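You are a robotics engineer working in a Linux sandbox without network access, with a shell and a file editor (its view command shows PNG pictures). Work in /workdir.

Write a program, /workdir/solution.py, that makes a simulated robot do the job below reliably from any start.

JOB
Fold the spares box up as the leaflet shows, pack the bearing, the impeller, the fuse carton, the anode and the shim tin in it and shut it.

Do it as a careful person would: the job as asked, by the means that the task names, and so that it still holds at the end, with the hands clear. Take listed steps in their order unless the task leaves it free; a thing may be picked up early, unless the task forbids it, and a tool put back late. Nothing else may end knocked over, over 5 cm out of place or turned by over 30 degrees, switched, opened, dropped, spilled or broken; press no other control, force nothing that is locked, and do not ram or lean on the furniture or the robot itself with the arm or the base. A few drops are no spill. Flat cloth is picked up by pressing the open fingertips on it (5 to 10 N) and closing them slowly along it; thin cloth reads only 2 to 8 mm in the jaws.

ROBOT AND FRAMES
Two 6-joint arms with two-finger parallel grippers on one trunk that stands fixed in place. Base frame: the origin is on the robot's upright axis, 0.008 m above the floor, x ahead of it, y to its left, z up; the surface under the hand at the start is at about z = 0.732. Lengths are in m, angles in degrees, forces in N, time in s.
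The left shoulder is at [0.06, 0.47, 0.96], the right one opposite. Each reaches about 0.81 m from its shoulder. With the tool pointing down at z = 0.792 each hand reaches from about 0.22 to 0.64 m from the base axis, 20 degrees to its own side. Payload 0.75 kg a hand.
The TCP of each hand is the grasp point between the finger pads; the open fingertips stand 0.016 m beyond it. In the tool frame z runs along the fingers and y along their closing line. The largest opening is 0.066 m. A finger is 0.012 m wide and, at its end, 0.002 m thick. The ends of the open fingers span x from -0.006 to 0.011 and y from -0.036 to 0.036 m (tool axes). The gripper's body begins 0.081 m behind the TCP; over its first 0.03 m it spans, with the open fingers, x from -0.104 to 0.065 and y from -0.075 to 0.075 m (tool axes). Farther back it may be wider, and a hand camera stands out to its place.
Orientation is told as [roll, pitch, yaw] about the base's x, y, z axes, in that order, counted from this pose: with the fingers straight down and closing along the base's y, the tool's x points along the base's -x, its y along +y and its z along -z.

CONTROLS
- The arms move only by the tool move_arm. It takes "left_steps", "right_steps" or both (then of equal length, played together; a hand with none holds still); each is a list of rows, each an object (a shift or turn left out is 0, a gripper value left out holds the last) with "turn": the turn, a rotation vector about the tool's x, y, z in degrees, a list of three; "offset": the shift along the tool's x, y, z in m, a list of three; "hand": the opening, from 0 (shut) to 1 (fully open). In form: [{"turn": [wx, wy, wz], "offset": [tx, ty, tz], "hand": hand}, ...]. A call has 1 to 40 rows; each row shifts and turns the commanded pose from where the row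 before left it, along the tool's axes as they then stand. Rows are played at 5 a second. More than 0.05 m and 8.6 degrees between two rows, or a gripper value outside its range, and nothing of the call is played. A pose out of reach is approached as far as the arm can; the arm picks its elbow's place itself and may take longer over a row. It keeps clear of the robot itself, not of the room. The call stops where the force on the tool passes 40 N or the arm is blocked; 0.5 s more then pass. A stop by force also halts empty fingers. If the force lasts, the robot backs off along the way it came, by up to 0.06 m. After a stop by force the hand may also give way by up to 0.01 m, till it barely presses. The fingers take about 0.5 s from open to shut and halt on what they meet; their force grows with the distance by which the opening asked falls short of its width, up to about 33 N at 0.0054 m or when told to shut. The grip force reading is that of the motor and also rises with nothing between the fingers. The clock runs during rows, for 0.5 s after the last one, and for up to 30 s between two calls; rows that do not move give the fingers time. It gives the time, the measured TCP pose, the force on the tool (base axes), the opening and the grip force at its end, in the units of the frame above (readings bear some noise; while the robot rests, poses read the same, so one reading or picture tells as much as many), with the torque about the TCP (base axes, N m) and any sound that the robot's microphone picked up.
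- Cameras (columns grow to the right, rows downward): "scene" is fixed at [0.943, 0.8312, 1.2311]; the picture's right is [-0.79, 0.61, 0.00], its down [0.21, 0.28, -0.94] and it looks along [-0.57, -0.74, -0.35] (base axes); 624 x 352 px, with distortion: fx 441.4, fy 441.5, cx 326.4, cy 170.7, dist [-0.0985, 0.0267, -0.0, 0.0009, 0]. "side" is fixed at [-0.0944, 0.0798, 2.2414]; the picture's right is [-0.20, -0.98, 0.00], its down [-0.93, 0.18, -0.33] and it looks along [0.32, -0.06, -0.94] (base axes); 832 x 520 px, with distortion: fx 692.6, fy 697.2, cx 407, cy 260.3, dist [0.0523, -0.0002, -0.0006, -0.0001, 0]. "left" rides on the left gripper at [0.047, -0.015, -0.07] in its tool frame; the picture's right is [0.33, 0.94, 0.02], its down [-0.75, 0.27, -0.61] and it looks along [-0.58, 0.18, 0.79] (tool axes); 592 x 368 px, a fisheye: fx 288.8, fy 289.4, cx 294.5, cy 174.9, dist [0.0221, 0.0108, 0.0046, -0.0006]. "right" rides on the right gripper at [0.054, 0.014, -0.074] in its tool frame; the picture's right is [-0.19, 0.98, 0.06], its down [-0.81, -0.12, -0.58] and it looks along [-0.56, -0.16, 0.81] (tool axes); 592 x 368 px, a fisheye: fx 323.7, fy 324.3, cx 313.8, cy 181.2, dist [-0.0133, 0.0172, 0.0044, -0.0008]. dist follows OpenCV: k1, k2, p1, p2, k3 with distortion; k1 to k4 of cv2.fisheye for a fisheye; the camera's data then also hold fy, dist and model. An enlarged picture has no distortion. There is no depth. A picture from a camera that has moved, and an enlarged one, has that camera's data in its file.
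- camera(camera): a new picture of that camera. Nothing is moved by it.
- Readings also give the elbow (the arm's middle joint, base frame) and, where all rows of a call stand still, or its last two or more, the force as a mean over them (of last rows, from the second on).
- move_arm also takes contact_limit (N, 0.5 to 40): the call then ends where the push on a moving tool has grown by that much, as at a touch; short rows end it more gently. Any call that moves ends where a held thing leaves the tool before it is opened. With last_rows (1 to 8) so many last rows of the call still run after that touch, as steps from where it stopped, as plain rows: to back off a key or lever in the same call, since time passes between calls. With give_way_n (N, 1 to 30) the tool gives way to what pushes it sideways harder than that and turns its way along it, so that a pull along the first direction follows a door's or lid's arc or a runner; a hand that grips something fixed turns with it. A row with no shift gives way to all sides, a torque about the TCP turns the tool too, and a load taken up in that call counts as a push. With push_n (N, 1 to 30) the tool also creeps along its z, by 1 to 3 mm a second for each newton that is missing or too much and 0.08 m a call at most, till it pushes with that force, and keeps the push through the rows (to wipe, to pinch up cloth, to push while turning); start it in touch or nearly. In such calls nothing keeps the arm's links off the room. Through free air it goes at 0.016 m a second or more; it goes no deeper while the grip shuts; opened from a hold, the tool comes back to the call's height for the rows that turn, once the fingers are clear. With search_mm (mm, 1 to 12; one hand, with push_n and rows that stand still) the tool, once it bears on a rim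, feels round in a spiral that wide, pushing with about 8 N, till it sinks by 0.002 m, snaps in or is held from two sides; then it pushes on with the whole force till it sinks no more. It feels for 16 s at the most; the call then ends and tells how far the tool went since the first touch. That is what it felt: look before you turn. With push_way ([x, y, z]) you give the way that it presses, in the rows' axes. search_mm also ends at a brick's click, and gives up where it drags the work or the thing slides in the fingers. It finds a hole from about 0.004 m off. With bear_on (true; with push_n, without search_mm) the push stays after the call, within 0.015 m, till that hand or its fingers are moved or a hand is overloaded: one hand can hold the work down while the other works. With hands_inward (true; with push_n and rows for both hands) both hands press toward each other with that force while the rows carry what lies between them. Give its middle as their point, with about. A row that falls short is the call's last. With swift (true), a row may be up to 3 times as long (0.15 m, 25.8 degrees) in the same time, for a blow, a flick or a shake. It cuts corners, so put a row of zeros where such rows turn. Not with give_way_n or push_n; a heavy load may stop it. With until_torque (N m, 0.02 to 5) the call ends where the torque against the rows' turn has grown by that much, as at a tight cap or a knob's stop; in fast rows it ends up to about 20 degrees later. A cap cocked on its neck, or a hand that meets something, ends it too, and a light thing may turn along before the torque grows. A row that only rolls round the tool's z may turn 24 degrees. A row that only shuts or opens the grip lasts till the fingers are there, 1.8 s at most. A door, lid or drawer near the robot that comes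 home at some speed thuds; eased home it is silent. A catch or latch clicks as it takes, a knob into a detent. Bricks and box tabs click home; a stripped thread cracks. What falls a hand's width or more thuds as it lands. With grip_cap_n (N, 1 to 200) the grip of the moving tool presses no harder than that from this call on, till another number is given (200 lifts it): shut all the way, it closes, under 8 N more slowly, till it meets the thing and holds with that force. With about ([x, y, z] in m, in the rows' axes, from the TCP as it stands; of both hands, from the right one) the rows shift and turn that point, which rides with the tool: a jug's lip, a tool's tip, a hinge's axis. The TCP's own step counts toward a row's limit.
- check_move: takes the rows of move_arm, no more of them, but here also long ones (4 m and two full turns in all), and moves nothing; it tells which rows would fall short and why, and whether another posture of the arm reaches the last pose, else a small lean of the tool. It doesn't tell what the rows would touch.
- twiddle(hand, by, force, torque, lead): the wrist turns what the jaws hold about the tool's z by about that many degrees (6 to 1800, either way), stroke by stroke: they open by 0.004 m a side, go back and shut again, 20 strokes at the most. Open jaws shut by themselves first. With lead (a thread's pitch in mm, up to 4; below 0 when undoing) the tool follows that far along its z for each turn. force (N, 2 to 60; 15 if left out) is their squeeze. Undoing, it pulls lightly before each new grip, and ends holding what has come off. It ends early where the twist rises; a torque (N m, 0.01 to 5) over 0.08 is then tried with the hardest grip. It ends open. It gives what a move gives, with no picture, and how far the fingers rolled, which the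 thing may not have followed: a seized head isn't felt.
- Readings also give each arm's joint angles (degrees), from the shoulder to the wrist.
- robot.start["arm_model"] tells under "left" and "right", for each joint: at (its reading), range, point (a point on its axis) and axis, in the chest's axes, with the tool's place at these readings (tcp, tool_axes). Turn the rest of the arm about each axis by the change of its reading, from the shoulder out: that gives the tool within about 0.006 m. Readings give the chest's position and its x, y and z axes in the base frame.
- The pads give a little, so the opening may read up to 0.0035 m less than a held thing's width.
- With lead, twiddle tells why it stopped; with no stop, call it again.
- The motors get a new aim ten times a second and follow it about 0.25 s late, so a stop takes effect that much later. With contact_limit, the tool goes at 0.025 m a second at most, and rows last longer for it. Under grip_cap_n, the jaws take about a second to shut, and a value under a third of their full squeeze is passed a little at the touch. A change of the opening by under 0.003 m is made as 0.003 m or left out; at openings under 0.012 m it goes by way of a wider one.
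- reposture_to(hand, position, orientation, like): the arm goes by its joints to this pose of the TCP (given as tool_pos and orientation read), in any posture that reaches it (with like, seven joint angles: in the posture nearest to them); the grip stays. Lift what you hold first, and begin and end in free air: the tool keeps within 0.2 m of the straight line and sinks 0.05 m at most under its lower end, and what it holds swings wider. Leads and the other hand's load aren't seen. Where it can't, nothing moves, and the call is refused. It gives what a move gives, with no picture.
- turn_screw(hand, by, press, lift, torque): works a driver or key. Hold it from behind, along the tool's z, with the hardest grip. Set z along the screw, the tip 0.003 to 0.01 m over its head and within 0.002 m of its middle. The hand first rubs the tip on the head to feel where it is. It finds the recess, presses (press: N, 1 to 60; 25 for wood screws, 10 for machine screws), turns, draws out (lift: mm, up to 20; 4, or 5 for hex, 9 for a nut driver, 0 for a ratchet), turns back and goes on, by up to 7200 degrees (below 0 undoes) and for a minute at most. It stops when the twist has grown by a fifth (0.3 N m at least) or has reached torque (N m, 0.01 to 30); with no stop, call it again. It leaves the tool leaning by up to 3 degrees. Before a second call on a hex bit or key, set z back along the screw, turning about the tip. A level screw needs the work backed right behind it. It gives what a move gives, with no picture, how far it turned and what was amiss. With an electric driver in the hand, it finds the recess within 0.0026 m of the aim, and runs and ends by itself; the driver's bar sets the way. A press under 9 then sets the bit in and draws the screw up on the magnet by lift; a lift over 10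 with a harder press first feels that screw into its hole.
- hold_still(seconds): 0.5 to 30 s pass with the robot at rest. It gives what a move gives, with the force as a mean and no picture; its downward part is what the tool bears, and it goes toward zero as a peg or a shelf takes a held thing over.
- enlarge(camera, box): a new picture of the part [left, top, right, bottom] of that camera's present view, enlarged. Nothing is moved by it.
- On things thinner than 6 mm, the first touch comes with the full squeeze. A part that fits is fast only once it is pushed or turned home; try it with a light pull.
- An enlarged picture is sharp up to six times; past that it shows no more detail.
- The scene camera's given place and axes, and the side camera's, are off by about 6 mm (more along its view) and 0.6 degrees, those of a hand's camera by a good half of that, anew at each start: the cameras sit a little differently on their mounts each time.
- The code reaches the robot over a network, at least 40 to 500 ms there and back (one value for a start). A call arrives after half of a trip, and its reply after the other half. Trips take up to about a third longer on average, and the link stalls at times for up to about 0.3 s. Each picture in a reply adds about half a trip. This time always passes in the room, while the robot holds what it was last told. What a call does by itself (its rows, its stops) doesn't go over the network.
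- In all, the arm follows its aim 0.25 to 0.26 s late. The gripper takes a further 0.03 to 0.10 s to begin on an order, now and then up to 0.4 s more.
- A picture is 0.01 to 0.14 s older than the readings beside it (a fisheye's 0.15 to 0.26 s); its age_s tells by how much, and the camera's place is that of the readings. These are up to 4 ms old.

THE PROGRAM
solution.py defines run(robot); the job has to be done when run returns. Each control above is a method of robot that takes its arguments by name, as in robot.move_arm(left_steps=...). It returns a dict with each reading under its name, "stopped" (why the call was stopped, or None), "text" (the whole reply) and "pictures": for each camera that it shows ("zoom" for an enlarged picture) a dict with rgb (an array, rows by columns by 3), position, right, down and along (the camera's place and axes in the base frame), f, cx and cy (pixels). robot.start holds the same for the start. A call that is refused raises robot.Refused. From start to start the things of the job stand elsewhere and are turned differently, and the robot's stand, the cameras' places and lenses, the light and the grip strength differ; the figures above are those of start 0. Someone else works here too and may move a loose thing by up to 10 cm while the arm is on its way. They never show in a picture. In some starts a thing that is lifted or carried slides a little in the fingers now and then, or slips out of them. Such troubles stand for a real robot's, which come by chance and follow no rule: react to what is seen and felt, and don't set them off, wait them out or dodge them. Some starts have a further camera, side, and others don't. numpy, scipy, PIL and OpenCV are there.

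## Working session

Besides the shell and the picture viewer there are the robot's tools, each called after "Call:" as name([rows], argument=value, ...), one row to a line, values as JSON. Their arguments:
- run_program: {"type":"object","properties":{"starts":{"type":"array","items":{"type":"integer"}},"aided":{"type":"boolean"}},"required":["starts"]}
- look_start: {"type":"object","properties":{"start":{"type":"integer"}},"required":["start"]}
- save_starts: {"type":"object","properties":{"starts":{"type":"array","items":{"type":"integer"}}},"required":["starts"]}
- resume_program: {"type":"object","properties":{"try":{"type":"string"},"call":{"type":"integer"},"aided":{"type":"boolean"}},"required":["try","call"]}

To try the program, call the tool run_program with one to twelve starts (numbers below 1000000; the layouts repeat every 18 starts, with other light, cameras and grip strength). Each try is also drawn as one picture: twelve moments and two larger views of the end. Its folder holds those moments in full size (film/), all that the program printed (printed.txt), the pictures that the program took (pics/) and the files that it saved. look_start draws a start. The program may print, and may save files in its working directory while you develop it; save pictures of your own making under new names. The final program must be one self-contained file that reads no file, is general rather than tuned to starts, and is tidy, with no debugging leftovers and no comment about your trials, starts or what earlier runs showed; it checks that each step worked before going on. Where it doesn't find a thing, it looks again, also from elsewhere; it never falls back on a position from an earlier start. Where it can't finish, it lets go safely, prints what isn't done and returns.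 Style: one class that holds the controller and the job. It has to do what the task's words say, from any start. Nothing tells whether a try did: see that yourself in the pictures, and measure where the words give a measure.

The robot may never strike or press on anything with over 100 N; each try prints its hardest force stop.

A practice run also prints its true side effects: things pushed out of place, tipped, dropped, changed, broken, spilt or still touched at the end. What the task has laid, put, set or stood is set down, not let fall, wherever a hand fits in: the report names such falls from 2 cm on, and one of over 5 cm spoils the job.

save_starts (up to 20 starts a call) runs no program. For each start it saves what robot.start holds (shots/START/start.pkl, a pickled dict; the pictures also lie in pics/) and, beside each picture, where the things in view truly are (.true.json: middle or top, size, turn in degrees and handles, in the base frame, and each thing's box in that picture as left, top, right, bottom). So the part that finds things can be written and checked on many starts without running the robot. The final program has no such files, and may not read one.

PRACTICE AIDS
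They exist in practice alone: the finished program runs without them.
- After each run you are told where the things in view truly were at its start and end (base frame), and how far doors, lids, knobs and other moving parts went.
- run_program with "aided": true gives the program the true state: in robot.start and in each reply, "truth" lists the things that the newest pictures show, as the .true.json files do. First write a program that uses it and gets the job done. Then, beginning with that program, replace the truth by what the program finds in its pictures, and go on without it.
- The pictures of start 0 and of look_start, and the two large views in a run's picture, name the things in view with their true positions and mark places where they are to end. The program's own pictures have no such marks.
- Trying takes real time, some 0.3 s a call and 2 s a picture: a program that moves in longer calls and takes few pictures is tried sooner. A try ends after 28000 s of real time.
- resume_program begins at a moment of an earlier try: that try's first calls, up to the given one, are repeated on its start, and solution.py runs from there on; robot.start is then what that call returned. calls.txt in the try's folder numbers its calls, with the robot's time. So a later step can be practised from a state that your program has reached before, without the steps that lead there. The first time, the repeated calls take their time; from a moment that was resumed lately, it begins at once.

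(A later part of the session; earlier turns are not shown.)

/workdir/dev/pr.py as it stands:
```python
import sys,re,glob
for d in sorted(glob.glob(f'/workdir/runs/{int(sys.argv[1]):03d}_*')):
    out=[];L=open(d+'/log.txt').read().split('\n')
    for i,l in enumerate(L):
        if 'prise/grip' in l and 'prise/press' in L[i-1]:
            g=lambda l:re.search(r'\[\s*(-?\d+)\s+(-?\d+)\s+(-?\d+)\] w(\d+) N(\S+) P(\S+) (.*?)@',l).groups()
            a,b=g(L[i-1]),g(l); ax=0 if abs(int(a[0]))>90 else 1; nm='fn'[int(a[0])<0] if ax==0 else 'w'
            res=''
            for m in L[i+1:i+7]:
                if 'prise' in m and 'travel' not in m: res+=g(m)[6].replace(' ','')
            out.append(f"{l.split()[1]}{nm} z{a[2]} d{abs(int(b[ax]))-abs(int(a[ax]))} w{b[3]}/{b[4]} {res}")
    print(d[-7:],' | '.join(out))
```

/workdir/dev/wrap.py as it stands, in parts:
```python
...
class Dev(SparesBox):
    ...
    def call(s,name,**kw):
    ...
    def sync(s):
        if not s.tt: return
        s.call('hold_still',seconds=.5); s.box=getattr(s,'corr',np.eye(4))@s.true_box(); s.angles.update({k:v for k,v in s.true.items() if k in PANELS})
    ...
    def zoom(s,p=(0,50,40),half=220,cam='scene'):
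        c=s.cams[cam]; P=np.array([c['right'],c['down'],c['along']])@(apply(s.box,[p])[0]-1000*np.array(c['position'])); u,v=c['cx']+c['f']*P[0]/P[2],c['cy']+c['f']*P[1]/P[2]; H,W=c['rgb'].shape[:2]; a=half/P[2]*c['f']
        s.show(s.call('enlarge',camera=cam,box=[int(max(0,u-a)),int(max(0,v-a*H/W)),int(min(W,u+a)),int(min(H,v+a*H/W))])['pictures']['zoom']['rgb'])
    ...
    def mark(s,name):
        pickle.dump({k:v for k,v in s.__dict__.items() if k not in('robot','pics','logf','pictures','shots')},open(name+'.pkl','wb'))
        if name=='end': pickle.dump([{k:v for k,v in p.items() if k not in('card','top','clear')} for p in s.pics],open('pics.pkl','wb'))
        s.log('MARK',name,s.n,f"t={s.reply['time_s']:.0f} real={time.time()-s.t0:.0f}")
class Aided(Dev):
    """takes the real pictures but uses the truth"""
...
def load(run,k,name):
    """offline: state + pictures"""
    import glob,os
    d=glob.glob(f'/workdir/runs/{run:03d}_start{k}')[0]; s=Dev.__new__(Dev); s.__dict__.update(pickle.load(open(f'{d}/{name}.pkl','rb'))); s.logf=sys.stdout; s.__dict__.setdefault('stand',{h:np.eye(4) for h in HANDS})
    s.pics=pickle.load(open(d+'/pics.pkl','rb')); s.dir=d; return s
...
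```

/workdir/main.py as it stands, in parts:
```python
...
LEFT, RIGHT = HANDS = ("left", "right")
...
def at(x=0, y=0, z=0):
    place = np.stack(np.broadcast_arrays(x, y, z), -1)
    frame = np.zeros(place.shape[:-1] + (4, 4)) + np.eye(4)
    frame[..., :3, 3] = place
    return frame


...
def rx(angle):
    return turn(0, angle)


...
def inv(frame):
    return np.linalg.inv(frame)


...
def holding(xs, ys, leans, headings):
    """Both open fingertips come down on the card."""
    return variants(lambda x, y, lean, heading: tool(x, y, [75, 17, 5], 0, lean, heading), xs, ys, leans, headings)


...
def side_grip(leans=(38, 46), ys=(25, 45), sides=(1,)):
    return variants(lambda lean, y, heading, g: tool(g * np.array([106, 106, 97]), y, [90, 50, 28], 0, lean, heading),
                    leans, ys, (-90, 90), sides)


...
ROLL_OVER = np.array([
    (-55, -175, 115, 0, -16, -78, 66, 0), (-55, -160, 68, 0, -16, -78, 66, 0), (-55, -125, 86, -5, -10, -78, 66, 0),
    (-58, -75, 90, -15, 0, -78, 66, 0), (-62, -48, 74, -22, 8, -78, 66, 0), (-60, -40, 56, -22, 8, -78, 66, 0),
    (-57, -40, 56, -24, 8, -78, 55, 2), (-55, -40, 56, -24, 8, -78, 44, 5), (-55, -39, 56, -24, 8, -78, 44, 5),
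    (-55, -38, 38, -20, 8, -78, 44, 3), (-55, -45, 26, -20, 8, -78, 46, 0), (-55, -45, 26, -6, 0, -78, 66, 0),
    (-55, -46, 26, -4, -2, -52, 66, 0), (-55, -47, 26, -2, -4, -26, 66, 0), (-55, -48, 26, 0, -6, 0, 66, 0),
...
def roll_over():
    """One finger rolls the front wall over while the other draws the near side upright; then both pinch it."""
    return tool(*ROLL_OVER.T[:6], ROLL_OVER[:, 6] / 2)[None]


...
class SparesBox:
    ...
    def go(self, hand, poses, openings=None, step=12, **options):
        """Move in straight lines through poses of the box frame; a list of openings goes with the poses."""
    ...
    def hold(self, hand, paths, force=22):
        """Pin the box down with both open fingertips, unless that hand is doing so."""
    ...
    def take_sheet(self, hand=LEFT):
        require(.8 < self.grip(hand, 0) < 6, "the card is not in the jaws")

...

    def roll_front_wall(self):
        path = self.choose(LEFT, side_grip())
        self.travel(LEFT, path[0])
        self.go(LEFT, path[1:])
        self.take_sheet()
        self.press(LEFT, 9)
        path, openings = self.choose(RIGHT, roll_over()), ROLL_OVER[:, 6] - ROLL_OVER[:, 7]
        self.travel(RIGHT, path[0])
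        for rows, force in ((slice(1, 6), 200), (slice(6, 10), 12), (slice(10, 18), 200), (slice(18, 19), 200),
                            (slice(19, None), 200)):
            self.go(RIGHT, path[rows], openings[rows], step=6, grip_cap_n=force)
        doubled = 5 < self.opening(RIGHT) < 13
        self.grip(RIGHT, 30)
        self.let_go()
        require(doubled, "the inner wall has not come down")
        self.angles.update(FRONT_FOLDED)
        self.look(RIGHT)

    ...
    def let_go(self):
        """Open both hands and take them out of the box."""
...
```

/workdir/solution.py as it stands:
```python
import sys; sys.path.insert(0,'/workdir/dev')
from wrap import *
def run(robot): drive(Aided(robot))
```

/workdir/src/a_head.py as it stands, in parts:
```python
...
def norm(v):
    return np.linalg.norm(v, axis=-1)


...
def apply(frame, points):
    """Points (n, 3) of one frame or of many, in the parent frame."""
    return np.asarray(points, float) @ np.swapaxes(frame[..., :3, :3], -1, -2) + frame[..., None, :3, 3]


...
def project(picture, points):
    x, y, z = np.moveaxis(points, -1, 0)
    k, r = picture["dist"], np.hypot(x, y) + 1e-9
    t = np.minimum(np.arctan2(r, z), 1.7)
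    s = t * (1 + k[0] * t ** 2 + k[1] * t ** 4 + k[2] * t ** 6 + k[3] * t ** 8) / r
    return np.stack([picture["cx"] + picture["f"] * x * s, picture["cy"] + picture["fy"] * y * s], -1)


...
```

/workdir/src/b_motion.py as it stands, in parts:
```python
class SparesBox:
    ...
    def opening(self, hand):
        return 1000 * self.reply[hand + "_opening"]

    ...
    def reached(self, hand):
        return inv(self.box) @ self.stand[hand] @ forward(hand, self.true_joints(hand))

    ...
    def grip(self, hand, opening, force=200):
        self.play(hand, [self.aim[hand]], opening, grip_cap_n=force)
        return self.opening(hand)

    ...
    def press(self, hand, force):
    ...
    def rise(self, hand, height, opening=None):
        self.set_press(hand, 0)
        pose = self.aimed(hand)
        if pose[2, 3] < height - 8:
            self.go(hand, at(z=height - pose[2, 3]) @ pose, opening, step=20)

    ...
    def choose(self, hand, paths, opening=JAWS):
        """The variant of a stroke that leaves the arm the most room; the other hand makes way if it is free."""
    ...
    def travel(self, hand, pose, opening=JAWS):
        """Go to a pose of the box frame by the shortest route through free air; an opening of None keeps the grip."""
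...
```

Call:
run_program(starts=[2,3,5,9,14], aided=true)

```text
start 2: the program ran to its end; ended at 838 s after 318 calls; force stops 0; side effects: none; picture: runs/063_start2/film.png
truly, at the start (base frame, m): spares box middle [0.394, -0.063, 0.74], turned 30.0 degrees; bearing middle [0.489, 0.363, 0.749], turned 147.0 degrees; spares box inside top [0.393, -0.061, 0.741], turned 30.0 degrees; impeller middle [0.22, 0.459, 0.749], turned 40.0 degrees; fuse carton middle [0.537, -0.313, 0.748], turned -31.0 degrees; anode middle [0.707, -0.218, 0.748], turned -60.0 degrees; shim tin middle [0.672, -0.361, 0.748], turned 136.0 degrees; spares box lid middle [0.291, 0.117, 0.74], turned to 0.0 degrees (shut 90.0, open 0.0); spares box left front ear middle [0.342, -0.216, 0.74], turned to -0.0 degrees (shut 90.0, open 0.0); spares box left side middle [0.289, -0.123, 0.74], turned to 0.0 degrees (shut 90.0, open 0.0); spares box left lid wing middle [0.193, 0.065, 0.74], turned to 0.0 degrees (shut 90.0, open 0.0); spares box lid flap middle [0.244, 0.201, 0.74], turned to 0.0 degrees (shut 90.0, open 0.0); spares box back wall middle [0.341, 0.03, 0.74], turned to -0.0 degrees (shut 90.0, open 0.0); spares box right lid wing middle [0.386, 0.175, 0.74], turned to 0.0 degrees (shut 90.0, open 0.0); spares box left back ear middle [0.236, -0.031, 0.74], turned to 0.0 degrees (shut 90.0, open 0.0); spares box front wall middle [0.446, -0.155, 0.74], turned to -0.0 degrees (shut 90.0, open 0.0)
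truly, at the end (base frame, m): spares box middle [0.371, -0.01, 0.74], turned 24.0 degrees; bearing middle [0.489, 0.363, 0.749], turned 147.0 degrees; spares box inside top [0.37, -0.008, 0.741], turned 24.0 degrees; impeller middle [0.22, 0.459, 0.749], turned 40.0 degrees; fuse carton middle [0.537, -0.313, 0.748], turned -31.0 degrees; anode middle [0.707, -0.218, 0.748], turned -60.0 degrees; shim tin middle [0.672, -0.361, 0.748], turned 136.0 degrees; spares box left front ear middle [0.338, -0.111, 0.769], turned to 88.4 degrees (shut 90.0, open 0.0); spares box inner wall middle [0.422, -0.124, 0.782], turned to 50.3 degrees (shut 90.0, open 0.0); spares box wall top middle [0.425, -0.129, 0.756], turned to 42.2 degrees (shut 90.0, open 0.0); spares box front wall middle [0.414, -0.106, 0.746], turned to 15.5 degrees (shut 90.0, open 0.0); spares box left side middle [0.28, -0.051, 0.764], turned to 80.9 degrees (shut 90.0, open 0.0); spares box right front ear middle [0.472, -0.055, 0.77], turned to 79.7 degrees (shut 90.0, open 0.0); spares box right side middle [0.464, 0.032, 0.764], turned to 78.1 degrees (shut 90.0, open 0.0); spares box left back ear middle [0.232, 0.043, 0.763], turned to -11.1 degrees (shut 90.0, open 0.0); spares box back wall middle [0.327, 0.087, 0.74], turned to -0.0 degrees (shut 90.0, open 0.0)
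truly, parts that move: spares box lid turns from 90 (shut) to 0 (open) degrees: 0 at the start, -0.1 to 0.1 on the way, -0 at the end; spares box left front ear turns from 90 (shut) to 0 (open) degrees: -0 at the start, -27.9 to 172 on the way, 88.4 at the end; spares box left side turns from 90 (shut) to 0 (open) degrees: 0 at the start, 0 to 146.9 on the way, 80.9 at the end; spares box left lid wing turns from 90 (shut) to 0 (open) degrees: 0 at the start, 0 to 0.2 on the way, 0.2 at the end; spares box lid flap turns from 90 (shut) to 0 (open) degrees: 0 at the start, 0 to 0 on the way, 0 at the end; spares box back wall turns from 90 (shut) to 0 (open) degrees: -0 at the start, -1.2 to 1.6 on the way, -0 at the end; spares box right lid wing turns from 90 (shut) to 0 (open) degrees: 0 at the start, 0 to 0 on the way, 0 at the end; spares box left back ear turns from 90 (shut) to 0 (open) degrees: 0 at the start, -27.9 to 0 on the way, -11.1 at the end
7 the front wall is not in the jaws
7 the front wall is not in the jaws

start 3: the program ran to its end; ended at 818 s after 347 calls; force stops 0; side effects: none; picture: runs/063_start3/film.png
truly, at the start (base frame, m): spares box middle [0.415, 0.009, 0.735], turned 35.0 degrees; bearing middle [0.433, 0.349, 0.744], turned 124.0 degrees; spares box inside top [0.414, 0.011, 0.737], turned 35.0 degrees; impeller middle [0.564, -0.253, 0.744], turned -74.0 degrees; fuse carton middle [0.646, -0.128, 0.744], turned 37.0 degrees; anode middle [0.257, 0.433, 0.743], turned -125.0 degrees; shim tin middle [0.657, -0.245, 0.744], turned -173.0 degrees; spares box right lid wing middle [0.383, 0.245, 0.735], turned to 0.0 degrees (shut 90.0, open 0.0); spares box lid middle [0.294, 0.178, 0.735],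 turned to 0.0 degrees (shut 90.0, open 0.0); spares box right back ear middle [0.452, 0.166, 0.735], turned to 0.0 degrees (shut 90.0, open 0.0); spares box back wall middle [0.353, 0.096, 0.735], turned to -0.0 degrees (shut 90.0, open 0.0); spares box lid flap middle [0.238, 0.257, 0.735], turned to 0.0 degrees (shut 90.0, open 0.0); spares box right side middle [0.513, 0.08, 0.735], turned to 0.0 degrees (shut 90.0, open 0.0); spares box left lid wing middle [0.202, 0.116, 0.735], turned to 0.0 degrees (shut 90.0, open 0.0); leaflet middle [0.653, 0.119, 0.867], turned -53.0 degrees; spares box left back ear middle [0.255, 0.025, 0.735], turned to 0.0 degrees (shut 90.0, open 0.0)
truly, at the end (base frame, m): spares box middle [0.395, -0.001, 0.736], turned 20.0 degrees; bearing middle [0.433, 0.349, 0.744], turned 124.0 degrees; spares box inside top [0.394, 0.001, 0.737], turned 20.0 degrees; impeller middle [0.564, -0.253, 0.744], turned -74.0 degrees; fuse carton middle [0.646, -0.128, 0.744], turned 37.0 degrees; anode middle [0.257, 0.433, 0.743], turned -125.0 degrees; shim tin middle [0.657, -0.245, 0.744], turned -173.0 degrees; spares box left front ear middle [0.355, -0.103, 0.765], turned to 82.1 degrees (shut 90.0, open 0.0); spares box inner wall middle [0.437, -0.116, 0.779], turned to 42.6 degrees (shut 90.0, open 0.0); spares box front wall middle [0.431, -0.1, 0.743], turned to 17.5 degrees (shut 90.0, open 0.0); spares box wall top middle [0.439, -0.123, 0.754], turned to 51.4 degrees (shut 90.0, open 0.0); spares box left side middle [0.3, -0.036, 0.76], turned to 78.8 degrees (shut 90.0, open 0.0); spares box right front ear middle [0.492, -0.053, 0.766], turned to 82.5 degrees (shut 90.0, open 0.0); spares box right side middle [0.491, 0.034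, 0.76], turned to 77.0 degrees (shut 90.0, open 0.0); spares box back wall middle [0.359, 0.099, 0.736], turned to -0.0 degrees (shut 90.0, open 0.0); spares box left back ear middle [0.26, 0.062, 0.759], turned to -9.2 degrees (shut 90.0, open 0.0)
truly, parts that move: spares box right lid wing turns from 90 (shut) to 0 (open) degrees: 0 at the start, 0 to 0 on the way, 0 at the end; spares box lid turns from 90 (shut) to 0 (open) degrees: 0 at the start, -0.1 to 0.1 on the way, -0 at the end; spares box right back ear turns from 90 (shut) to 0 (open) degrees: 0 at the start, -13.4 to 0 on the way, -0.8 at the end; spares box back wall turns from 90 (shut) to 0 (open) degrees: -0 at the start, -1.2 to 0.3 on the way, -0 at the end; spares box lid flap turns from 90 (shut) to 0 (open) degrees: 0 at the start, 0 to 0 on the way, 0 at the end; spares box right side turns from 90 (shut) to 0 (open) degrees: 0 at the start, 0 to 141 on the way, 77 at the end; spares box left lid wing turns from 90 (shut) to 0 (open) degrees: 0 at the start, 0 to 0.2 on the way, 0.2 at the end; spares box left back ear turns from 90 (shut) to 0 (open) degrees: 0 at the start, -26.1 to 0 on the way, -9.2 at the end
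7 the tabs have not clicked
7 the front wall is not in the jaws

start 5: the program ran to its end; ended at 992 s after 363 calls; force stops 0; side effects: none; picture: runs/063_start5/film.png
truly, at the start (base frame, m): spares box middle [0.363, -0.234, 0.747], turned 7.0 degrees; bearing middle [0.649, -0.389, 0.756], turned 46.0 degrees; spares box inside top [0.363, -0.232, 0.749], turned 7.0 degrees; impeller middle [0.48, 0.186, 0.756], turned -111.0 degrees; fuse carton middle [0.401, 0.303, 0.756], turned 103.0 degrees; anode middle [0.519, -0.41, 0.755], turned -55.0 degrees; shim tin middle [0.447, -0.488, 0.756], turned 22.0 degrees; spares box lid middle [0.338, -0.028, 0.747], turned to 0.0 degrees (shut 90.0, open 0.0); spares box lid flap middle [0.326, 0.068, 0.747], turned to 0.0 degrees (shut 90.0, open 0.0); spares box left lid wing middle [0.227, -0.039, 0.747], turned to 0.0 degrees (shut 90.0, open 0.0); spares box back wall middle [0.35, -0.128, 0.747], turned to -0.0 degrees (shut 90.0, open 0.0); spares box right lid wing middle [0.447, -0.011, 0.747], turned to 0.0 degrees (shut 90.0, open 0.0); spares box left back ear middle [0.23, -0.144, 0.747], turned to 0.0 degrees (shut 90.0, open 0.0); spares box inner wall middle [0.383, -0.394, 0.747], turned to -0.0 degrees (shut 90.0, open 0.0); spares box right back ear middle [0.47, -0.114, 0.747], turned to 0.0 degrees (shut 90.0, open 0.0); spares box wall top middle [0.38, -0.367, 0.747], turned to -0.0 degrees (shut 90.0, open 0.0)
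truly, at the end (base frame, m): spares box middle [0.358, -0.163, 0.747], turned 24.0 degrees; bearing middle [0.649, -0.389, 0.756], turned 46.0 degrees; spares box inside top [0.357, -0.162, 0.749], turned 24.0 degrees; impeller middle [0.48, 0.186, 0.756], turned -111.0 degrees; fuse carton middle [0.401, 0.303, 0.756], turned 103.0 degrees; anode middle [0.519, -0.41, 0.755], turned -55.0 degrees; shim tin middle [0.447, -0.488, 0.756], turned 22.0 degrees; spares box right side middle [0.45, -0.122, 0.771], turned to 78.4 degrees (shut 90.0, open 0.0); spares box left front ear middle [0.323, -0.265, 0.777], turned to 88.8 degrees (shut 90.0, open 0.0); spares box inner wall middle [0.408, -0.278, 0.789], turned to 52.3 degrees (shut 90.0, open 0.0); spares box right back ear middle [0.409, -0.025, 0.771], turned to -2.1 degrees (shut 90.0, open 0.0); spares box wall top middle [0.41, -0.283, 0.763], turned to 40.1 degrees (shut 90.0, open 0.0); spares box right front ear middle [0.459, -0.211, 0.777], turned to 78.4 degrees (shut 90.0, open 0.0); spares box front wall middle [0.4, -0.26, 0.754], turned to 15.5 degrees (shut 90.0, open 0.0); spares box left side middle [0.265, -0.204, 0.772], turned to 79.5 degrees (shut 90.0, open 0.0); spares box back wall middle [0.315, -0.066, 0.747], turned to -0.0 degrees (shut 90.0, open 0.0)
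truly, parts that move: spares box lid turns from 90 (shut) to 0 (open) degrees: 0 at the start, -0.1 to 0.1 on the way, 0.1 at the end; spares box lid flap turns from 90 (shut) to 0 (open) degrees: 0 at the start, 0 to 0 on the way, 0 at the end; spares box left lid wing turns from 90 (shut) to 0 (open) degrees: 0 at the start, 0 to 0 on the way, 0 at the end; spares box back wall turns from 90 (shut) to 0 (open) degrees: -0 at the start, -0.8 to 1.4 on the way, -0 at the end; spares box right lid wing turns from 90 (shut) to 0 (open) degrees: 0 at the start, 0 to 0 on the way, 0 at the end; spares box left back ear turns from 90 (shut) to 0 (open) degrees: 0 at the start, -23.7 to 0 on the way, -8.1 at the end; spares box inner wall turns from 90 (shut) to 0 (open) degrees: -0 at the start, -3.4 to 110.2 on the way, 52.3 at the end; spares box right back ear turns from 90 (shut) to 0 (open) degrees: 0 at the start, -14.9 to 0 on the way, -2.1 at the end
5 the front wall has not stayed up
7 the front wall is not in the jaws
7 the front wall is not in the jaws

start 9: the program ran to its end; ended at 826 s after 374 calls; force stops 1, the hardest at 40 N; side effects: none; picture: runs/063_start9/film.png
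truly, at the start (base frame, m): spares box middle [0.381, -0.103, 0.743], turned 21.0 degrees; bearing middle [0.384, -0.399, 0.752], turned 77.0 degrees; spares box inside top [0.38, -0.101, 0.744], turned 21.0 degrees; impeller middle [0.495, -0.364, 0.752], turned 123.0 degrees; fuse carton middle [0.675, -0.428, 0.751], turned -122.0 degrees; anode middle [0.54, 0.221, 0.751], turned 127.0 degrees; shim tin middle [0.339, 0.292, 0.752], turned -120.0 degrees; spares box lid middle [0.308, 0.091, 0.743], turned to 0.0 degrees (shut 90.0, open 0.0); spares box back wall middle [0.343, -0.003, 0.743], turned to -0.0 degrees (shut 90.0, open 0.0); spares box inner wall middle [0.438, -0.254, 0.743], turned to -0.0 degrees (shut 90.0, open 0.0); spares box right lid wing middle [0.411, 0.133, 0.743], turned to 0.0 degrees (shut 90.0, open 0.0); spares box wall top middle [0.428, -0.228, 0.743], turned to -0.0 degrees (shut 90.0, open 0.0); spares box left front ear middle [0.305, -0.246, 0.743], turned to -0.0 degrees (shut 90.0, open 0.0); spares box right back ear middle [0.457, 0.039, 0.743], turned to 0.0 degrees (shut 90.0, open 0.0); spares box front wall middle [0.418, -0.202, 0.743], turned to -0.0 degrees (shut 90.0, open 0.0); spares box lid flap middle [0.274, 0.182, 0.743], turned to 0.0 degrees (shut 90.0, open 0.0)
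truly, at the end (base frame, m): spares box middle [0.376, -0.072, 0.743], turned 25.0 degrees; bearing middle [0.384, -0.399, 0.752], turned 77.0 degrees; spares box inside top [0.375, -0.071, 0.745], turned 25.0 degrees; impeller middle [0.495, -0.364, 0.752], turned 123.0 degrees; fuse carton middle [0.675, -0.428, 0.751], turned -122.0 degrees; anode middle [0.54, 0.221, 0.751], turned 127.0 degrees; shim tin middle [0.339, 0.292, 0.752], turned -120.0 degrees; spares box left front ear middle [0.344, -0.178, 0.773], turned to 79.9 degrees (shut 90.0, open 0.0); spares box inner wall middle [0.427, -0.184, 0.786], turned to 43.1 degrees (shut 90.0, open 0.0); spares box wall top middle [0.43, -0.19, 0.761], turned to 50.7 degrees (shut 90.0, open 0.0); spares box front wall middle [0.42, -0.168, 0.75], turned to 17.1 degrees (shut 90.0, open 0.0); spares box left side middle [0.284, -0.114, 0.767], turned to 78.1 degrees (shut 90.0, open 0.0); spares box right front ear middle [0.476, -0.114, 0.774], turned to 87.2 degrees (shut 90.0, open 0.0); spares box right side middle [0.469, -0.03, 0.767], turned to 75.8 degrees (shut 90.0, open 0.0); spares box left back ear middle [0.236, -0.02, 0.766], turned to -8.6 degrees (shut 90.0, open 0.0); spares box back wall middle [0.332, 0.024, 0.743], turned to 0.0 degrees (shut 90.0, open 0.0)
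truly, parts that move: spares box lid turns from 90 (shut) to 0 (open) degrees: 0 at the start, -0.1 to 0.2 on the way, -0 at the end; spares box back wall turns from 90 (shut) to 0 (open) degrees: -0 at the start, -0.5 to 2.4 on the way, 0 at the end; spares box inner wall turns from 90 (shut) to 0 (open) degrees: -0 at the start, -1.4 to 110 on the way, 43.1 at the end; spares box right lid wing turns from 90 (shut) to 0 (open) degrees: 0 at the start, 0 to 0 on the way, 0 at the end; spares box wall top turns from 90 (shut) to 0 (open) degrees: -0 at the start, -0 to 97.6 on the way, 50.7 at the end; spares box left front ear turns from 90 (shut) to 0 (open) degrees: -0 at the start, -25.1 to 172 on the way, 79.9 at the end; spares box right back ear turns from 90 (shut) to 0 (open) degrees: 0 at the start, -8.1 to 0 on the way, -1.1 at the end; spares box front wall turns from 90 (shut) to 0 (open) degrees: -0 at the start, -0.1 to 91.3 on the way, 17.1 at the end
1 stopped in row 1 (right hand): the force on the to
7 the tabs have not clicked
7 the front wall is not in the jaws

start 14: the program ran to its end; ended at 1279 s after 518 calls; force stops 0; side effects: none; picture: runs/063_start14/film.png
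truly, at the start (base frame, m): spares box middle [0.351, -0.215, 0.739], turned 31.0 degrees; bearing middle [0.356, 0.142, 0.748], turned 124.0 degrees; spares box inside top [0.35, -0.213, 0.74], turned 31.0 degrees; impeller middle [0.533, -0.561, 0.748], turned 11.0 degrees; fuse carton middle [0.428, -0.506, 0.747], turned -129.0 degrees; anode middle [0.505, -0.468, 0.747], turned -39.0 degrees; shim tin middle [0.299, 0.193, 0.748], turned -72.0 degrees; spares box lid middle [0.245, -0.037, 0.739], turned to -0.0 degrees (shut 90.0, open 0.0); spares box right lid wing middle [0.339, 0.023, 0.739], turned to 0.0 degrees (shut 90.0, open 0.0); spares box lid flap middle [0.196, 0.046, 0.739], turned to 0.0 degrees (shut 90.0, open 0.0); spares box back wall middle [0.297, -0.123, 0.739], turned to -0.0 degrees (shut 90.0, open 0.0); spares box right back ear middle [0.401, -0.062, 0.739], turned to 0.0 degrees (shut 90.0, open 0.0); spares box left lid wing middle [0.148, -0.091, 0.739], turned to 0.0 degrees (shut 90.0, open 0.0); spares box left back ear middle [0.193, -0.186, 0.739], turned to 0.0 degrees (shut 90.0, open 0.0); spares box right side middle [0.455, -0.153, 0.739], turned to 0.0 degrees (shut 90.0, open 0.0); spares box left front ear middle [0.302, -0.369, 0.739], turned to -0.0 degrees (shut 90.0, open 0.0)
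truly, at the end (base frame, m): spares box middle [0.342, -0.17, 0.739], turned 28.0 degrees; bearing middle [0.356, 0.142, 0.748], turned 124.0 degrees; spares box inside top [0.341, -0.168, 0.741], turned 28.0 degrees; impeller middle [0.533, -0.561, 0.748], turned 11.0 degrees; fuse carton middle [0.428, -0.506, 0.747], turned -129.0 degrees; anode middle [0.505, -0.468, 0.747], turned -39.0 degrees; shim tin middle [0.299, 0.193, 0.748], turned -72.0 degrees; spares box left front ear middle [0.317, -0.272, 0.767], turned to 88.8 degrees (shut 90.0, open 0.0); spares box inner wall middle [0.398, -0.274, 0.78], turned to 53.2 degrees (shut 90.0, open 0.0); spares box wall top middle [0.403, -0.284, 0.756], turned to 52.9 degrees (shut 90.0, open 0.0); spares box front wall middle [0.392, -0.263, 0.746], turned to 16.4 degrees (shut 90.0, open 0.0); spares box left side middle [0.254, -0.217, 0.764], turned to 83.3 degrees (shut 90.0, open 0.0); spares box right front ear middle [0.445, -0.207, 0.769], turned to 83.9 degrees (shut 90.0, open 0.0); spares box right side middle [0.432, -0.122, 0.763], turned to 77.6 degrees (shut 90.0, open 0.0); spares box left back ear middle [0.198, -0.128, 0.762], turned to -18.2 degrees (shut 90.0, open 0.0); spares box back wall middle [0.292, -0.076, 0.739], turned to -0.1 degrees (shut 90.0, open 0.0)
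truly, parts that move: spares box lid turns from 90 (shut) to 0 (open) degrees: -0 at the start, -0.2 to 0.1 on the way, -0.1 at the end; spares box right lid wing turns from 90 (shut) to 0 (open) degrees: 0 at the start, 0 to 0 on the way, 0 at the end; spares box lid flap turns from 90 (shut) to 0 (open) degrees: 0 at the start, 0 to 0 on the way, 0 at the end; spares box back wall turns from 90 (shut) to 0 (open) degrees: -0 at the start, -1.5 to 0.2 on the way, -0.1 at the end; spares box right back ear turns from 90 (shut) to 0 (open) degrees: 0 at the start, -10 to 1.7 on the way, -1.1 at the end; spares box left lid wing turns from 90 (shut) to 0 (open) degrees: 0 at the start, 0 to 0 on the way, 0 at the end; spares box left back ear turns from 90 (shut) to 0 (open) degrees: 0 at the start, -48.9 to 0 on the way, -18.2 at the end; spares box right side turns from 90 (shut) to 0 (open) degrees: 0 at the start, -0.1 to 139.4 on the way, 77.6 at the end
1 the far side does not come off the top
7 the front wall is not in the jaws
7 the front wall is not in the jaws
```

```bash
cd /workdir && for k in 2 3 14; do echo "== $k"; dev/lg 63 $k 0 9999 | grep -v travel | awk '/MARK s5/{p=1} p' | sed 's/roll_front_wall/rfw/' | cut -c1-100 | head -14; done; python3 - <<'EOF'
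import re
f='/workdir/dev/pr.py'; s=open(f).read()
s=s.replace("""if 'prise/grip' in l and 'prise/press' in L[i-1]:""","""if 'prise/grip' in l and not any('prise/grip' in m for m in L[i-4:i]):
            j=max(k for k in range(i) if 'prise/press' in L[k]); off=','.join(m[4:] for m in L[j:i] if m.startswith('OFF')); pre=[m for m in L[j:i] if not m.startswith('OFF')][-1]""").replace("g(L[i-1])","g(pre)").replace("z{a[2]} d","({off}) d")
open(f,'w').write(s)
EOF
python3 dev/pr.py 63
```

```text
== 2
MARK s5 274 t=730 real=662
276 l rfw [97 26 28] w66 N0 P1
277 l take_sheet/grip [96 26 28] w2 N30 P1 fs89 @3,-1,-2,0
278 l rfw/press [96 26 28] w2 N30 P13
281 r rfw [-89 -55 56] w66 N0 P3 nfe103 ns80 iw13 wt53 fw91 ffe102
282 r rfw [-89 -51 47] w66 N0 P3 nfe107 ns83 wt66 ffe107
283 r rfw [-76 -45 34] w44 N8 P7 nfe102 ns92 wt87 ffe102 @6,-1,-2,0
284 r rfw [-49 -77 19] w30 N4 P8 nfe92 iw52 wt98 ffe90 @6,-4,-2,1
285 r rfw [-49 -77 19] w24 N28 P7 iw64 wt94 ffe92
286 r rfw [-49 -82 20] w8 N20 P15 nfe90 wt70 iw110 ns88 ffe90
287 r rfw/grip [-48 -81 20] w30 N0 P15 iw88 fw88
288 l let_go/grip [97 30 18] w26 N0 P-7 fs88 iw78 @7,-9,-2,1
290 r let_go/rise [-52 -82 76] w30 N1 P1 iw74 wt69 bw2 @1,-17,37,0 tilt9
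MARK s6 295 t=785 real=728
== 3
MARK s5 262 t=654 real=608
264 l rfw [97 25 27] w66 N0 P-2
265 l take_sheet/grip [96 24 27] w2 N33 P-2 fs90
266 l rfw/press [96 24 27] w2 N32 P10
268 r rfw [-88 -55 60] w66 N0 P10 nfe104 iw14 wt49 fw91 ffe101
269 r rfw [-88 -51 52] w66 N0 P12 nfe108 ns80 wt60
270 r rfw [-77 -44 34] w46 N6 P8 nfe99 ns92 wt88 ffe100
271 r rfw [-50 -77 20] w29 N3 P27 nfe90 iw51 wt98 fw89 ffe90 @0,-5,-2,1 (lost)
272 l rfw [96 23 27] w2 N33 P10
273 r rfw [-49 -73 23] w29 N4 P14 iw53 @2,-2,-1,0 tilt1
274 r rfw [-48 -74 21] w23 N32 P13 nfe92 wt94 iw64 fw91 ffe92 @5,-0,-3,0
275 r rfw [-48 -79 23] w8 N26 P21 nfe90 wt71 iw110 ns88 ffe90
276 r rfw/grip [-48 -79 23] w31 N0 P21 iw83 fw88 @3,-2,-2,0
277 l let_go/grip [96 25 25] w26 N0 P-2 fs88 iw78 @3,-5,-3,1
== 14
MARK s5 469 t=1165 real=1050
471 l rfw [98 45 27] w66 N0 P-1
472 l take_sheet/grip [97 45 26] w2 N27 P-1 fs90
473 l rfw/press [97 44 26] w2 N27 P10
475 r rfw [-90 -56 61] w66 N0 P8 iw11 wt49 fw91 ffe101
476 r rfw [-89 -50 47] w66 N0 P5 nfe106 ns84 wt68 ffe102
477 r rfw [-77 -46 33] w44 N8 P10 nfe102 ns92 iw14 wt89
478 r rfw [-50 -74 18] w31 N5 P31 nfe90 iw49 wt97 fw88 ffe90 @6,-2,-3,2 (lost)
479 l rfw [98 44 27] w2 N27 P10
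480 r rfw [-50 -75 17] w30 N3 P13 iw56 (lost)
481 l rfw [99 44 26] w2 N27 P10
482 r rfw [-51 -75 18] w30 N3 P12
483 r rfw [-49 -76 18] w24 N24 P15 nfe92 iw66 wt92 ffe92
484 r rfw [-47 -82 20] w8 N25 P26 nfe90 iw110 wt70 ns88 ffe90 @9,-1,-3,2
start14 rf (31,5,9,-55) d-1 w63/10  | rf (17,31,9,9,-51) d-1 w64/10  | rf (32,9,12,-17,-54) d-1 w63/11  | rf (21,11,11,-20) d-1 w62/10  | rf (36,28,12,-36) d0 w62/10  | rf (37,11,11,12,-57) d-1 w64/11  | rf (45,11,11,-53) d-1 w64/11  | rf (38,11,12,-54) d-1 w64/10  | rf (37,11,9,11,-55) d-1 w63/11  | rf (22,4,18,11,15,11,5,-53) d-3 w58/8  | rf (41,12,10,-51) d-1 w63/10  | rf (6,19,11,10,-58) d-1 w64/11 fs20 | rf (6,19,11,10,-58) d0 w52/0  | rn (40,-33) d-2 w58/11 ns18 | rw (18,18,-20) d-2 w59/10 iw15wt23wt5iw-1 | rw (27,17,-24) d-2 w60/10 iw12wt25iw-1wt7 | rw (25,20,-29) d-2 w61/10 iw14wt31iw-1wt10
_start2 lf (28,24,-34) d-1 w61/12 fs17 | rn (-23) d-2 w58/12 ns48ns21 | rw (31,21,-1,-32) d-3 w58/12 iw15wt22wt4iw-1 | rw (22,21,11,-31) d-2 w61/11 iw14wt26wt7iw-1 | rw (29,18,-31) d-2 w60/11 iw14wt30iw-1wt9 | rw (20,18,-15) d-1 w61/11 iw13wt33iw-1wt11
_start3 lf (30,29,-27) d-2 w60/10 fs49fs20 | rn (40,6,-35) d-2 w60/10  | rn (26,-37) d-3 w59/10 ns51ns21 | rw (28,23,4,-32) d-3 w58/10 iw14wt22wt4iw-1 | rw (20,20,-17) d-1 w61/10 iw16wt29iw0wt8
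_start5 rf (14,18,17,-52) d-1 w64/10  | rf (38,13,16,-49) d-1 w64/10 fs42fs22 | rn (31,-22) d-3 w58/13 ns13 | rw (23,17,19,-41) d-3 w60/10 iw14wt24iw-1wt6 | rw (20,19,0,-44) d-2 w63/9 iw15wt31iw-1wt10 | rw (30,24,-18) d-3 w60/10 iw13wt32iw-1wt11
_start9 rf (5,7,10,-45) d-1 w62/10  | rf (28,8,7,-56) d-2 w62/10 fs2 | rf (5,7,8,-57) d-2 w63/10 fs51fs23 | rn (27,-28) d-3 w57/12 ns16 | rw (25,21,5,-37) d-2 w62/9 wt5 | rw (19,18,3,-36) d-1 w63/10 iw14wt31wt9iw-1
```

```bash
cd /workdir/dev && python3 - <<'EOF'
from wrap import *
s=load(63,2,'s0'); P=[p for p in s.pics if 'over_blank' in p]
xs,ys=np.arange(-105,105,.25),np.arange(-92,-62,.25)
G=np.stack(np.broadcast_arrays(xs,ys[::-1,None],1.5),-1); out=[]
for p in P:
    c=p['over_blank'][:3,3]; px=project(p,apply(inv(p['over_blank']),G)).astype('f4'); im=cv2.remap(p['rgb'],px[...,0],px[...,1],cv2.INTER_CUBIC)
    out.append(((im.max(2)>70).mean()/norm(c-(0,-75,0)),im,c))
out.sort(key=lambda o:-o[0]); ims=[]
for _,im,c in out[:4]:
    print(c); g=im[:,np.abs(np.abs(xs)-53)<12].mean((1,2)); d=g<(g.min()+np.median(g))/2; print(ys[::-1][d].min(),ys[::-1][d].max())
    for y in(-81.8,-75): im[int((-62-y)*4),380:460]=(0,0,255)
    ims.append(im)
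Image.fromarray(np.vstack(ims)).save('/tmp/m.png')
t=s.tt['spares box front wall']; print(t); print(s.tt['spares box wall top']['pivot'],s.tt['spares box']['centre'], s.tt['spares box inner wall'])
EOF
cat ../runs/040_start9/solution.py | tail -22 | cut -c1-220; tail -12 ../runs/040_start9/printed.txt | cut -c1-200
```

```text
[ -42.2 -225.5  118.9]
-77.75 -74.25
[-35.4  47.   84.1]
-77.5 -74.0
[-72.6  83.3 114.1]
-76.75 -73.5
[-144.9 -153.7  203.9]
-77.25 -73.25
{'name': 'spares box front wall', 'centre': [0.446, -0.155, 0.74], 'moves': 'turns', 'axis': [-0.87, -0.49, 0.0], 'pivot': [0.434, -0.134, 0.74], 'now': -0.0, 'shut_open': [90.0, 0.0]}
[0.458, -0.176, 0.74] [0.394, -0.063, 0.74] {'name': 'spares box inner wall', 'centre': [0.474, -0.203, 0.74], 'handles': [[0.482, -0.217, 0.74]], 'moves': 'turns', 'axis': [-0.87, -0.49, 0.0], 'pivot': [0.462, -0.182, 0.74], 'now': -0.0, 'shut_open': [90.0, 0.0]}
import sys; sys.path.insert(0,'/workdir/dev')
from core import *
def run(robot):
    s=Core(robot,'/workdir/runs/039_start9/b.pkl'); h='right'
    def rec(a): print(a,(ap(s.tip(h),[0,s.r[h+'_opening']/2,0])*1000).round(),*[f"{k}{s.ang[k]}" for k in('fw','wt','iw','ls','rs') if k in s.ang],end=' '); s.rec('',h,'x'); print()
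    W=lambda:s.r[h+'_opening']*1000
    P=lambda y,z,w,l:finger(tool([-52,y,z],[0,l],0),w/2)
    s.poses(h,[P(-60,19,28,0)],28/66); rec('open')
    s.poses(h,[P(-58,14,30,4),P(-58,10,30,8),P(-58,10,30,12)],30/66); rec('low')
    s.poses(h,[P(-63,10,24,12)],0); rec('shut')
    for k in range(3):
        w=W(); s.poses(h,[P(-88+w*.8,10,w*.8,12-6*k)],0); rec('follow')
    s.cam(h); s.poses(h,[P(-78,10,10,0)],0); s.press(h,1.5); rec('press'); s.unpress(h); s.grip(h,.5); rec('open'); s.line(h,tool([-57,-78,100],[0,0],0),step=20); rec('off'); s.cam(h); s.mark('c')
open [-48. -61.  26.] fw88 wt96 iw51 ls90 rs91 :None w28 N2 P-9 @7,-5,19 tilt1 | 
low [-46. -60.  19.] fw90 wt96 iw55 ls90 rs90 :None w29 N3 P5 @9,-4,19 | 
shut [-46. -66.  21.] fw91 wt81 iw82 ls90 rs90 :None w20 N30 P-3 @9,-2,18 | 
follow [-46. -74.  22.] fw90 wt70 iw110 ls90 rs90 :None w11 N29 P-2 @9,-1,18 | 
follow [-45. -75.  22.] fw90 wt70 iw110 ls90 rs90 :None w9 N24 P-1 @10,-3,18 | 
follow [-46. -76.  22.] fw90 wt70 iw111 ls90 rs90 :None w9 N23 P-2 @9,-3,18 | 
press [-46. -76.  22.] fw90 wt70 iw110 ls90 rs90 :None w9 N22 P22 @9,-3,18 | 
open [-49. -66.  13.] fw90 wt70 iw108 ls90 rs90 :None w34 N0 P-0 @8,-4,18 | 
off [-54. -61. 110.] fw90 wt70 iw108 ls90 rs90 :None w34 N0 P-7 @8,-4,18 | 
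MARK c 169
```

View /tmp/m.png

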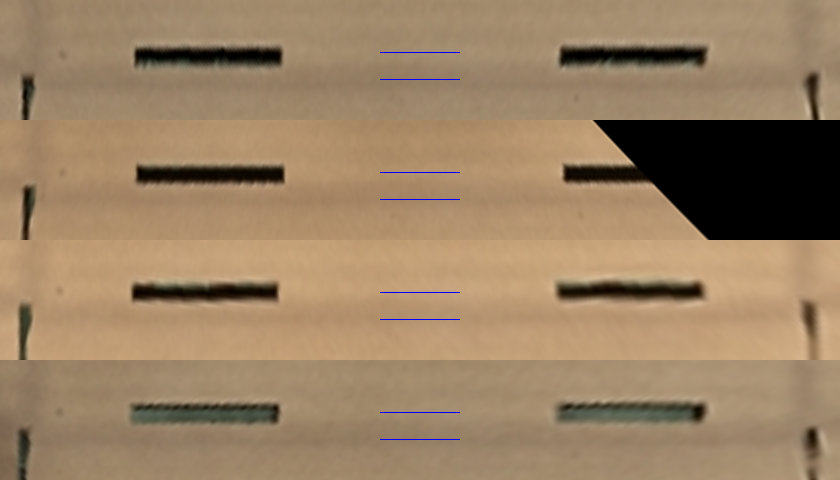

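```bash
cd /workdir && cat > solution.py <<'EOF'
import sys; sys.path.insert(0,'/workdir/dev')
from wrap import *
def run(robot):
    s=Aided(robot,'/workdir/runs/063_start2/s5.pkl'); s.reply=robot.start
    def rec(a): print(a,*[f"{s.true[k]:.1f}" for k in('front wall','wall top','inner wall')],f"w{s.opening(RIGHT):.1f} N{s.reply['right_grip_force']:.0f} z{s.reached(RIGHT)[2,3]:.0f} c{s.clicks}")
    path = s.choose(LEFT, side_grip()); s.travel(LEFT, path[0]); s.go(LEFT, path[1:]); s.take_sheet(); s.press(LEFT, 9)
    path, openings = s.choose(RIGHT, roll_over()), ROLL_OVER[:, 6] - ROLL_OVER[:, 7]
    s.travel(RIGHT, path[0])
    for rows, force in ((slice(1, 6), 200), (slice(6, 10), 12), (slice(10, 18), 200), (slice(18, 19), 200),(slice(19, None), 200)):
        s.go(RIGHT, path[rows], openings[rows], step=6, grip_cap_n=force)
    rec('pinched'); s.mark('a'); s.zoom((0,-60,30),130)
    for f in(15,10,7):
        s.grip(RIGHT,0,f); rec(f)
        s.call('hold_still',seconds=1); rec('wait')
    on=path[-1]
    for a in(6,-6,0): s.go(RIGHT,at(0,-78,10)@rx(-a)@at(0,78,-14)@on); rec(f'rock{a}')
    s.mark('b'); s.grip(RIGHT,25); rec('open')
EOF
```

```text
(no output)
```

Call:
resume_program(try="063_start2", call=274, aided=true)

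```text
start 2: the program ran to its end; ended at 788 s after 25 calls; force stops 0; side effects: sb box right side is still touched; picture: runs/064_start2/film.png
truly, at the start (base frame, m): spares box middle [0.394, -0.063, 0.74], turned 30.0 degrees; bearing middle [0.489, 0.363, 0.749], turned 147.0 degrees; spares box inside top [0.393, -0.061, 0.741], turned 30.0 degrees; impeller middle [0.22, 0.459, 0.749], turned 40.0 degrees; fuse carton middle [0.537, -0.313, 0.748], turned -31.0 degrees; anode middle [0.707, -0.218, 0.748], turned -60.0 degrees; shim tin middle [0.672, -0.361, 0.748], turned 136.0 degrees; spares box lid middle [0.291, 0.117, 0.74], turned to 0.0 degrees (shut 90.0, open 0.0); spares box left front ear middle [0.342, -0.216, 0.74], turned to -0.0 degrees (shut 90.0, open 0.0); spares box left side middle [0.289, -0.123, 0.74], turned to 0.0 degrees (shut 90.0, open 0.0); spares box left lid wing middle [0.193, 0.065, 0.74], turned to 0.0 degrees (shut 90.0, open 0.0); spares box lid flap middle [0.244, 0.201, 0.74], turned to 0.0 degrees (shut 90.0, open 0.0); spares box back wall middle [0.341, 0.03, 0.74], turned to -0.0 degrees (shut 90.0, open 0.0); spares box right lid wing middle [0.386, 0.175, 0.74], turned to 0.0 degrees (shut 90.0, open 0.0); spares box left back ear middle [0.236, -0.031, 0.74], turned to 0.0 degrees (shut 90.0, open 0.0); spares box front wall middle [0.446, -0.155, 0.74], turned to -0.0 degrees (shut 90.0, open 0.0)
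truly, at the end (base frame, m): spares box middle [0.392, -0.039, 0.74], turned 25.0 degrees; bearing middle [0.489, 0.363, 0.749], turned 147.0 degrees; spares box inside top [0.391, -0.037, 0.741], turned 25.0 degrees; impeller middle [0.22, 0.459, 0.749], turned 40.0 degrees; fuse carton middle [0.537, -0.313, 0.748], turned -31.0 degrees; anode middle [0.707, -0.218, 0.748], turned -60.0 degrees; shim tin middle [0.672, -0.361, 0.748], turned 136.0 degrees; spares box left front ear middle [0.364, -0.138, 0.765], turned to 89.6 degrees (shut 90.0, open 0.0); spares box right side middle [0.479, 0.002, 0.764], turned to 90.8 degrees (shut 90.0, open 0.0); spares box inner wall middle [0.423, -0.106, 0.766], turned to 99.3 degrees (shut 90.0, open 0.0); spares box front wall middle [0.426, -0.113, 0.764], turned to 89.5 degrees (shut 90.0, open 0.0); spares box wall top middle [0.425, -0.11, 0.789], turned to 79.7 degrees (shut 90.0, open 0.0); spares box right back ear middle [0.435, 0.098, 0.764], turned to -1.0 degrees (shut 90.0, open 0.0); spares box left side middle [0.304, -0.079, 0.764], turned to 88.7 degrees (shut 90.0, open 0.0); spares box right front ear middle [0.486, -0.081, 0.764], turned to 89.6 degrees (shut 90.0, open 0.0); spares box back wall middle [0.347, 0.058, 0.74], turned to 0.0 degrees (shut 90.0, open 0.0)
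truly, parts that move: spares box lid turns from 90 (shut) to 0 (open) degrees: 0 at the start, -0.1 to 0.1 on the way, -0 at the end; spares box left front ear turns from 90 (shut) to 0 (open) degrees: -0 at the start, -27.9 to 172 on the way, 89.6 at the end; spares box left side turns from 90 (shut) to 0 (open) degrees: 0 at the start, 0 to 146.9 on the way, 88.7 at the end; spares box left lid wing turns from 90 (shut) to 0 (open) degrees: 0 at the start, 0 to 0.2 on the way, 0.2 at the end; spares box lid flap turns from 90 (shut) to 0 (open) degrees: 0 at the start, 0 to 0 on the way, 0 at the end; spares box back wall turns from 90 (shut) to 0 (open) degrees: -0 at the start, -0.4 to 0.1 on the way, 0 at the end; spares box right lid wing turns from 90 (shut) to 0 (open) degrees: 0 at the start, 0 to 0 on the way, 0 at the end; spares box left back ear turns from 90 (shut) to 0 (open) degrees: 0 at the start, -27.9 to 0 on the way, -11.1 at the end
pinched 90.5 69.3 104.2 w11.5 N23 z23 c0
15 90.4 70.0 110.0 w8.9 N16 z23 c0
wait 90.4 70.1 110.0 w8.9 N16 z23 c0
10 90.4 70.2 109.8 w8.9 N10 z23 c0
wait 90.4 70.3 109.8 w8.9 N9 z23 c0
7 90.3 70.5 109.6 w9.2 N6 z23 c0
wait 90.3 70.6 109.5 w9.2 N6 z23 c0
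rock6 90.5 78.5 101.9 w10.4 N8 z22 c0
rock-6 89.6 79.7 100.7 w9.6 N5 z20 c0
rock0 89.7 79.9 100.5 w9.6 N6 z19 c0
open 89.5 79.7 99.3 w25.5 N0 z15 c0
```

```bash
cd /workdir && grep -c heard runs/064_start2/log.txt; cat > solution.py <<'EOF'
import sys; sys.path.insert(0,'/workdir/dev')
from wrap import *
def run(robot):
    s=Aided(robot,'/workdir/runs/063_start2/s5.pkl'); s.reply=robot.start
    def rec(a): print(a,*[f"{s.true[k]:.1f}" for k in('front wall','wall top','inner wall')],f"w{s.opening(RIGHT):.1f} N{s.reply['right_grip_force']:.0f} z{s.reached(RIGHT)[2,3]:.0f} c{s.clicks}")
    path = s.choose(LEFT, side_grip()); s.travel(LEFT, path[0]); s.go(LEFT, path[1:]); s.take_sheet(); s.press(LEFT, 9)
    path, openings = s.choose(RIGHT, roll_over()), ROLL_OVER[:, 6] - ROLL_OVER[:, 7]
    s.travel(RIGHT, path[0])
    for rows, force in ((slice(1, 6), 200), (slice(6, 10), 12), (slice(10, 18), 200), (slice(18, 19), 200),(slice(19, None), 200)):
        s.go(RIGHT, path[rows], openings[rows], step=6, grip_cap_n=force)
    s.grip(RIGHT,0); rec('pinched')
    s.grip(RIGHT,0,7); rec(7)
    on=path[-1]
    for a in(7,-5,7,0): s.go(RIGHT,at(0,-78,10)@rx(-a)@at(0,78,-14)@on); rec(f'rock{a}')
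    s.grip(RIGHT,30); rec('open'); s.let_go(); s.sync(); rec('off')
    s.hold(RIGHT,at(z=49)@holding((0,),(-76,),(0,),(-90,90)),15); rec('p15'); s.press(RIGHT,28); rec('p28'); s.zoom((0,-60,30),130)
    s.rise(RIGHT,90); rec('off')
EOF
```

```text
0
```

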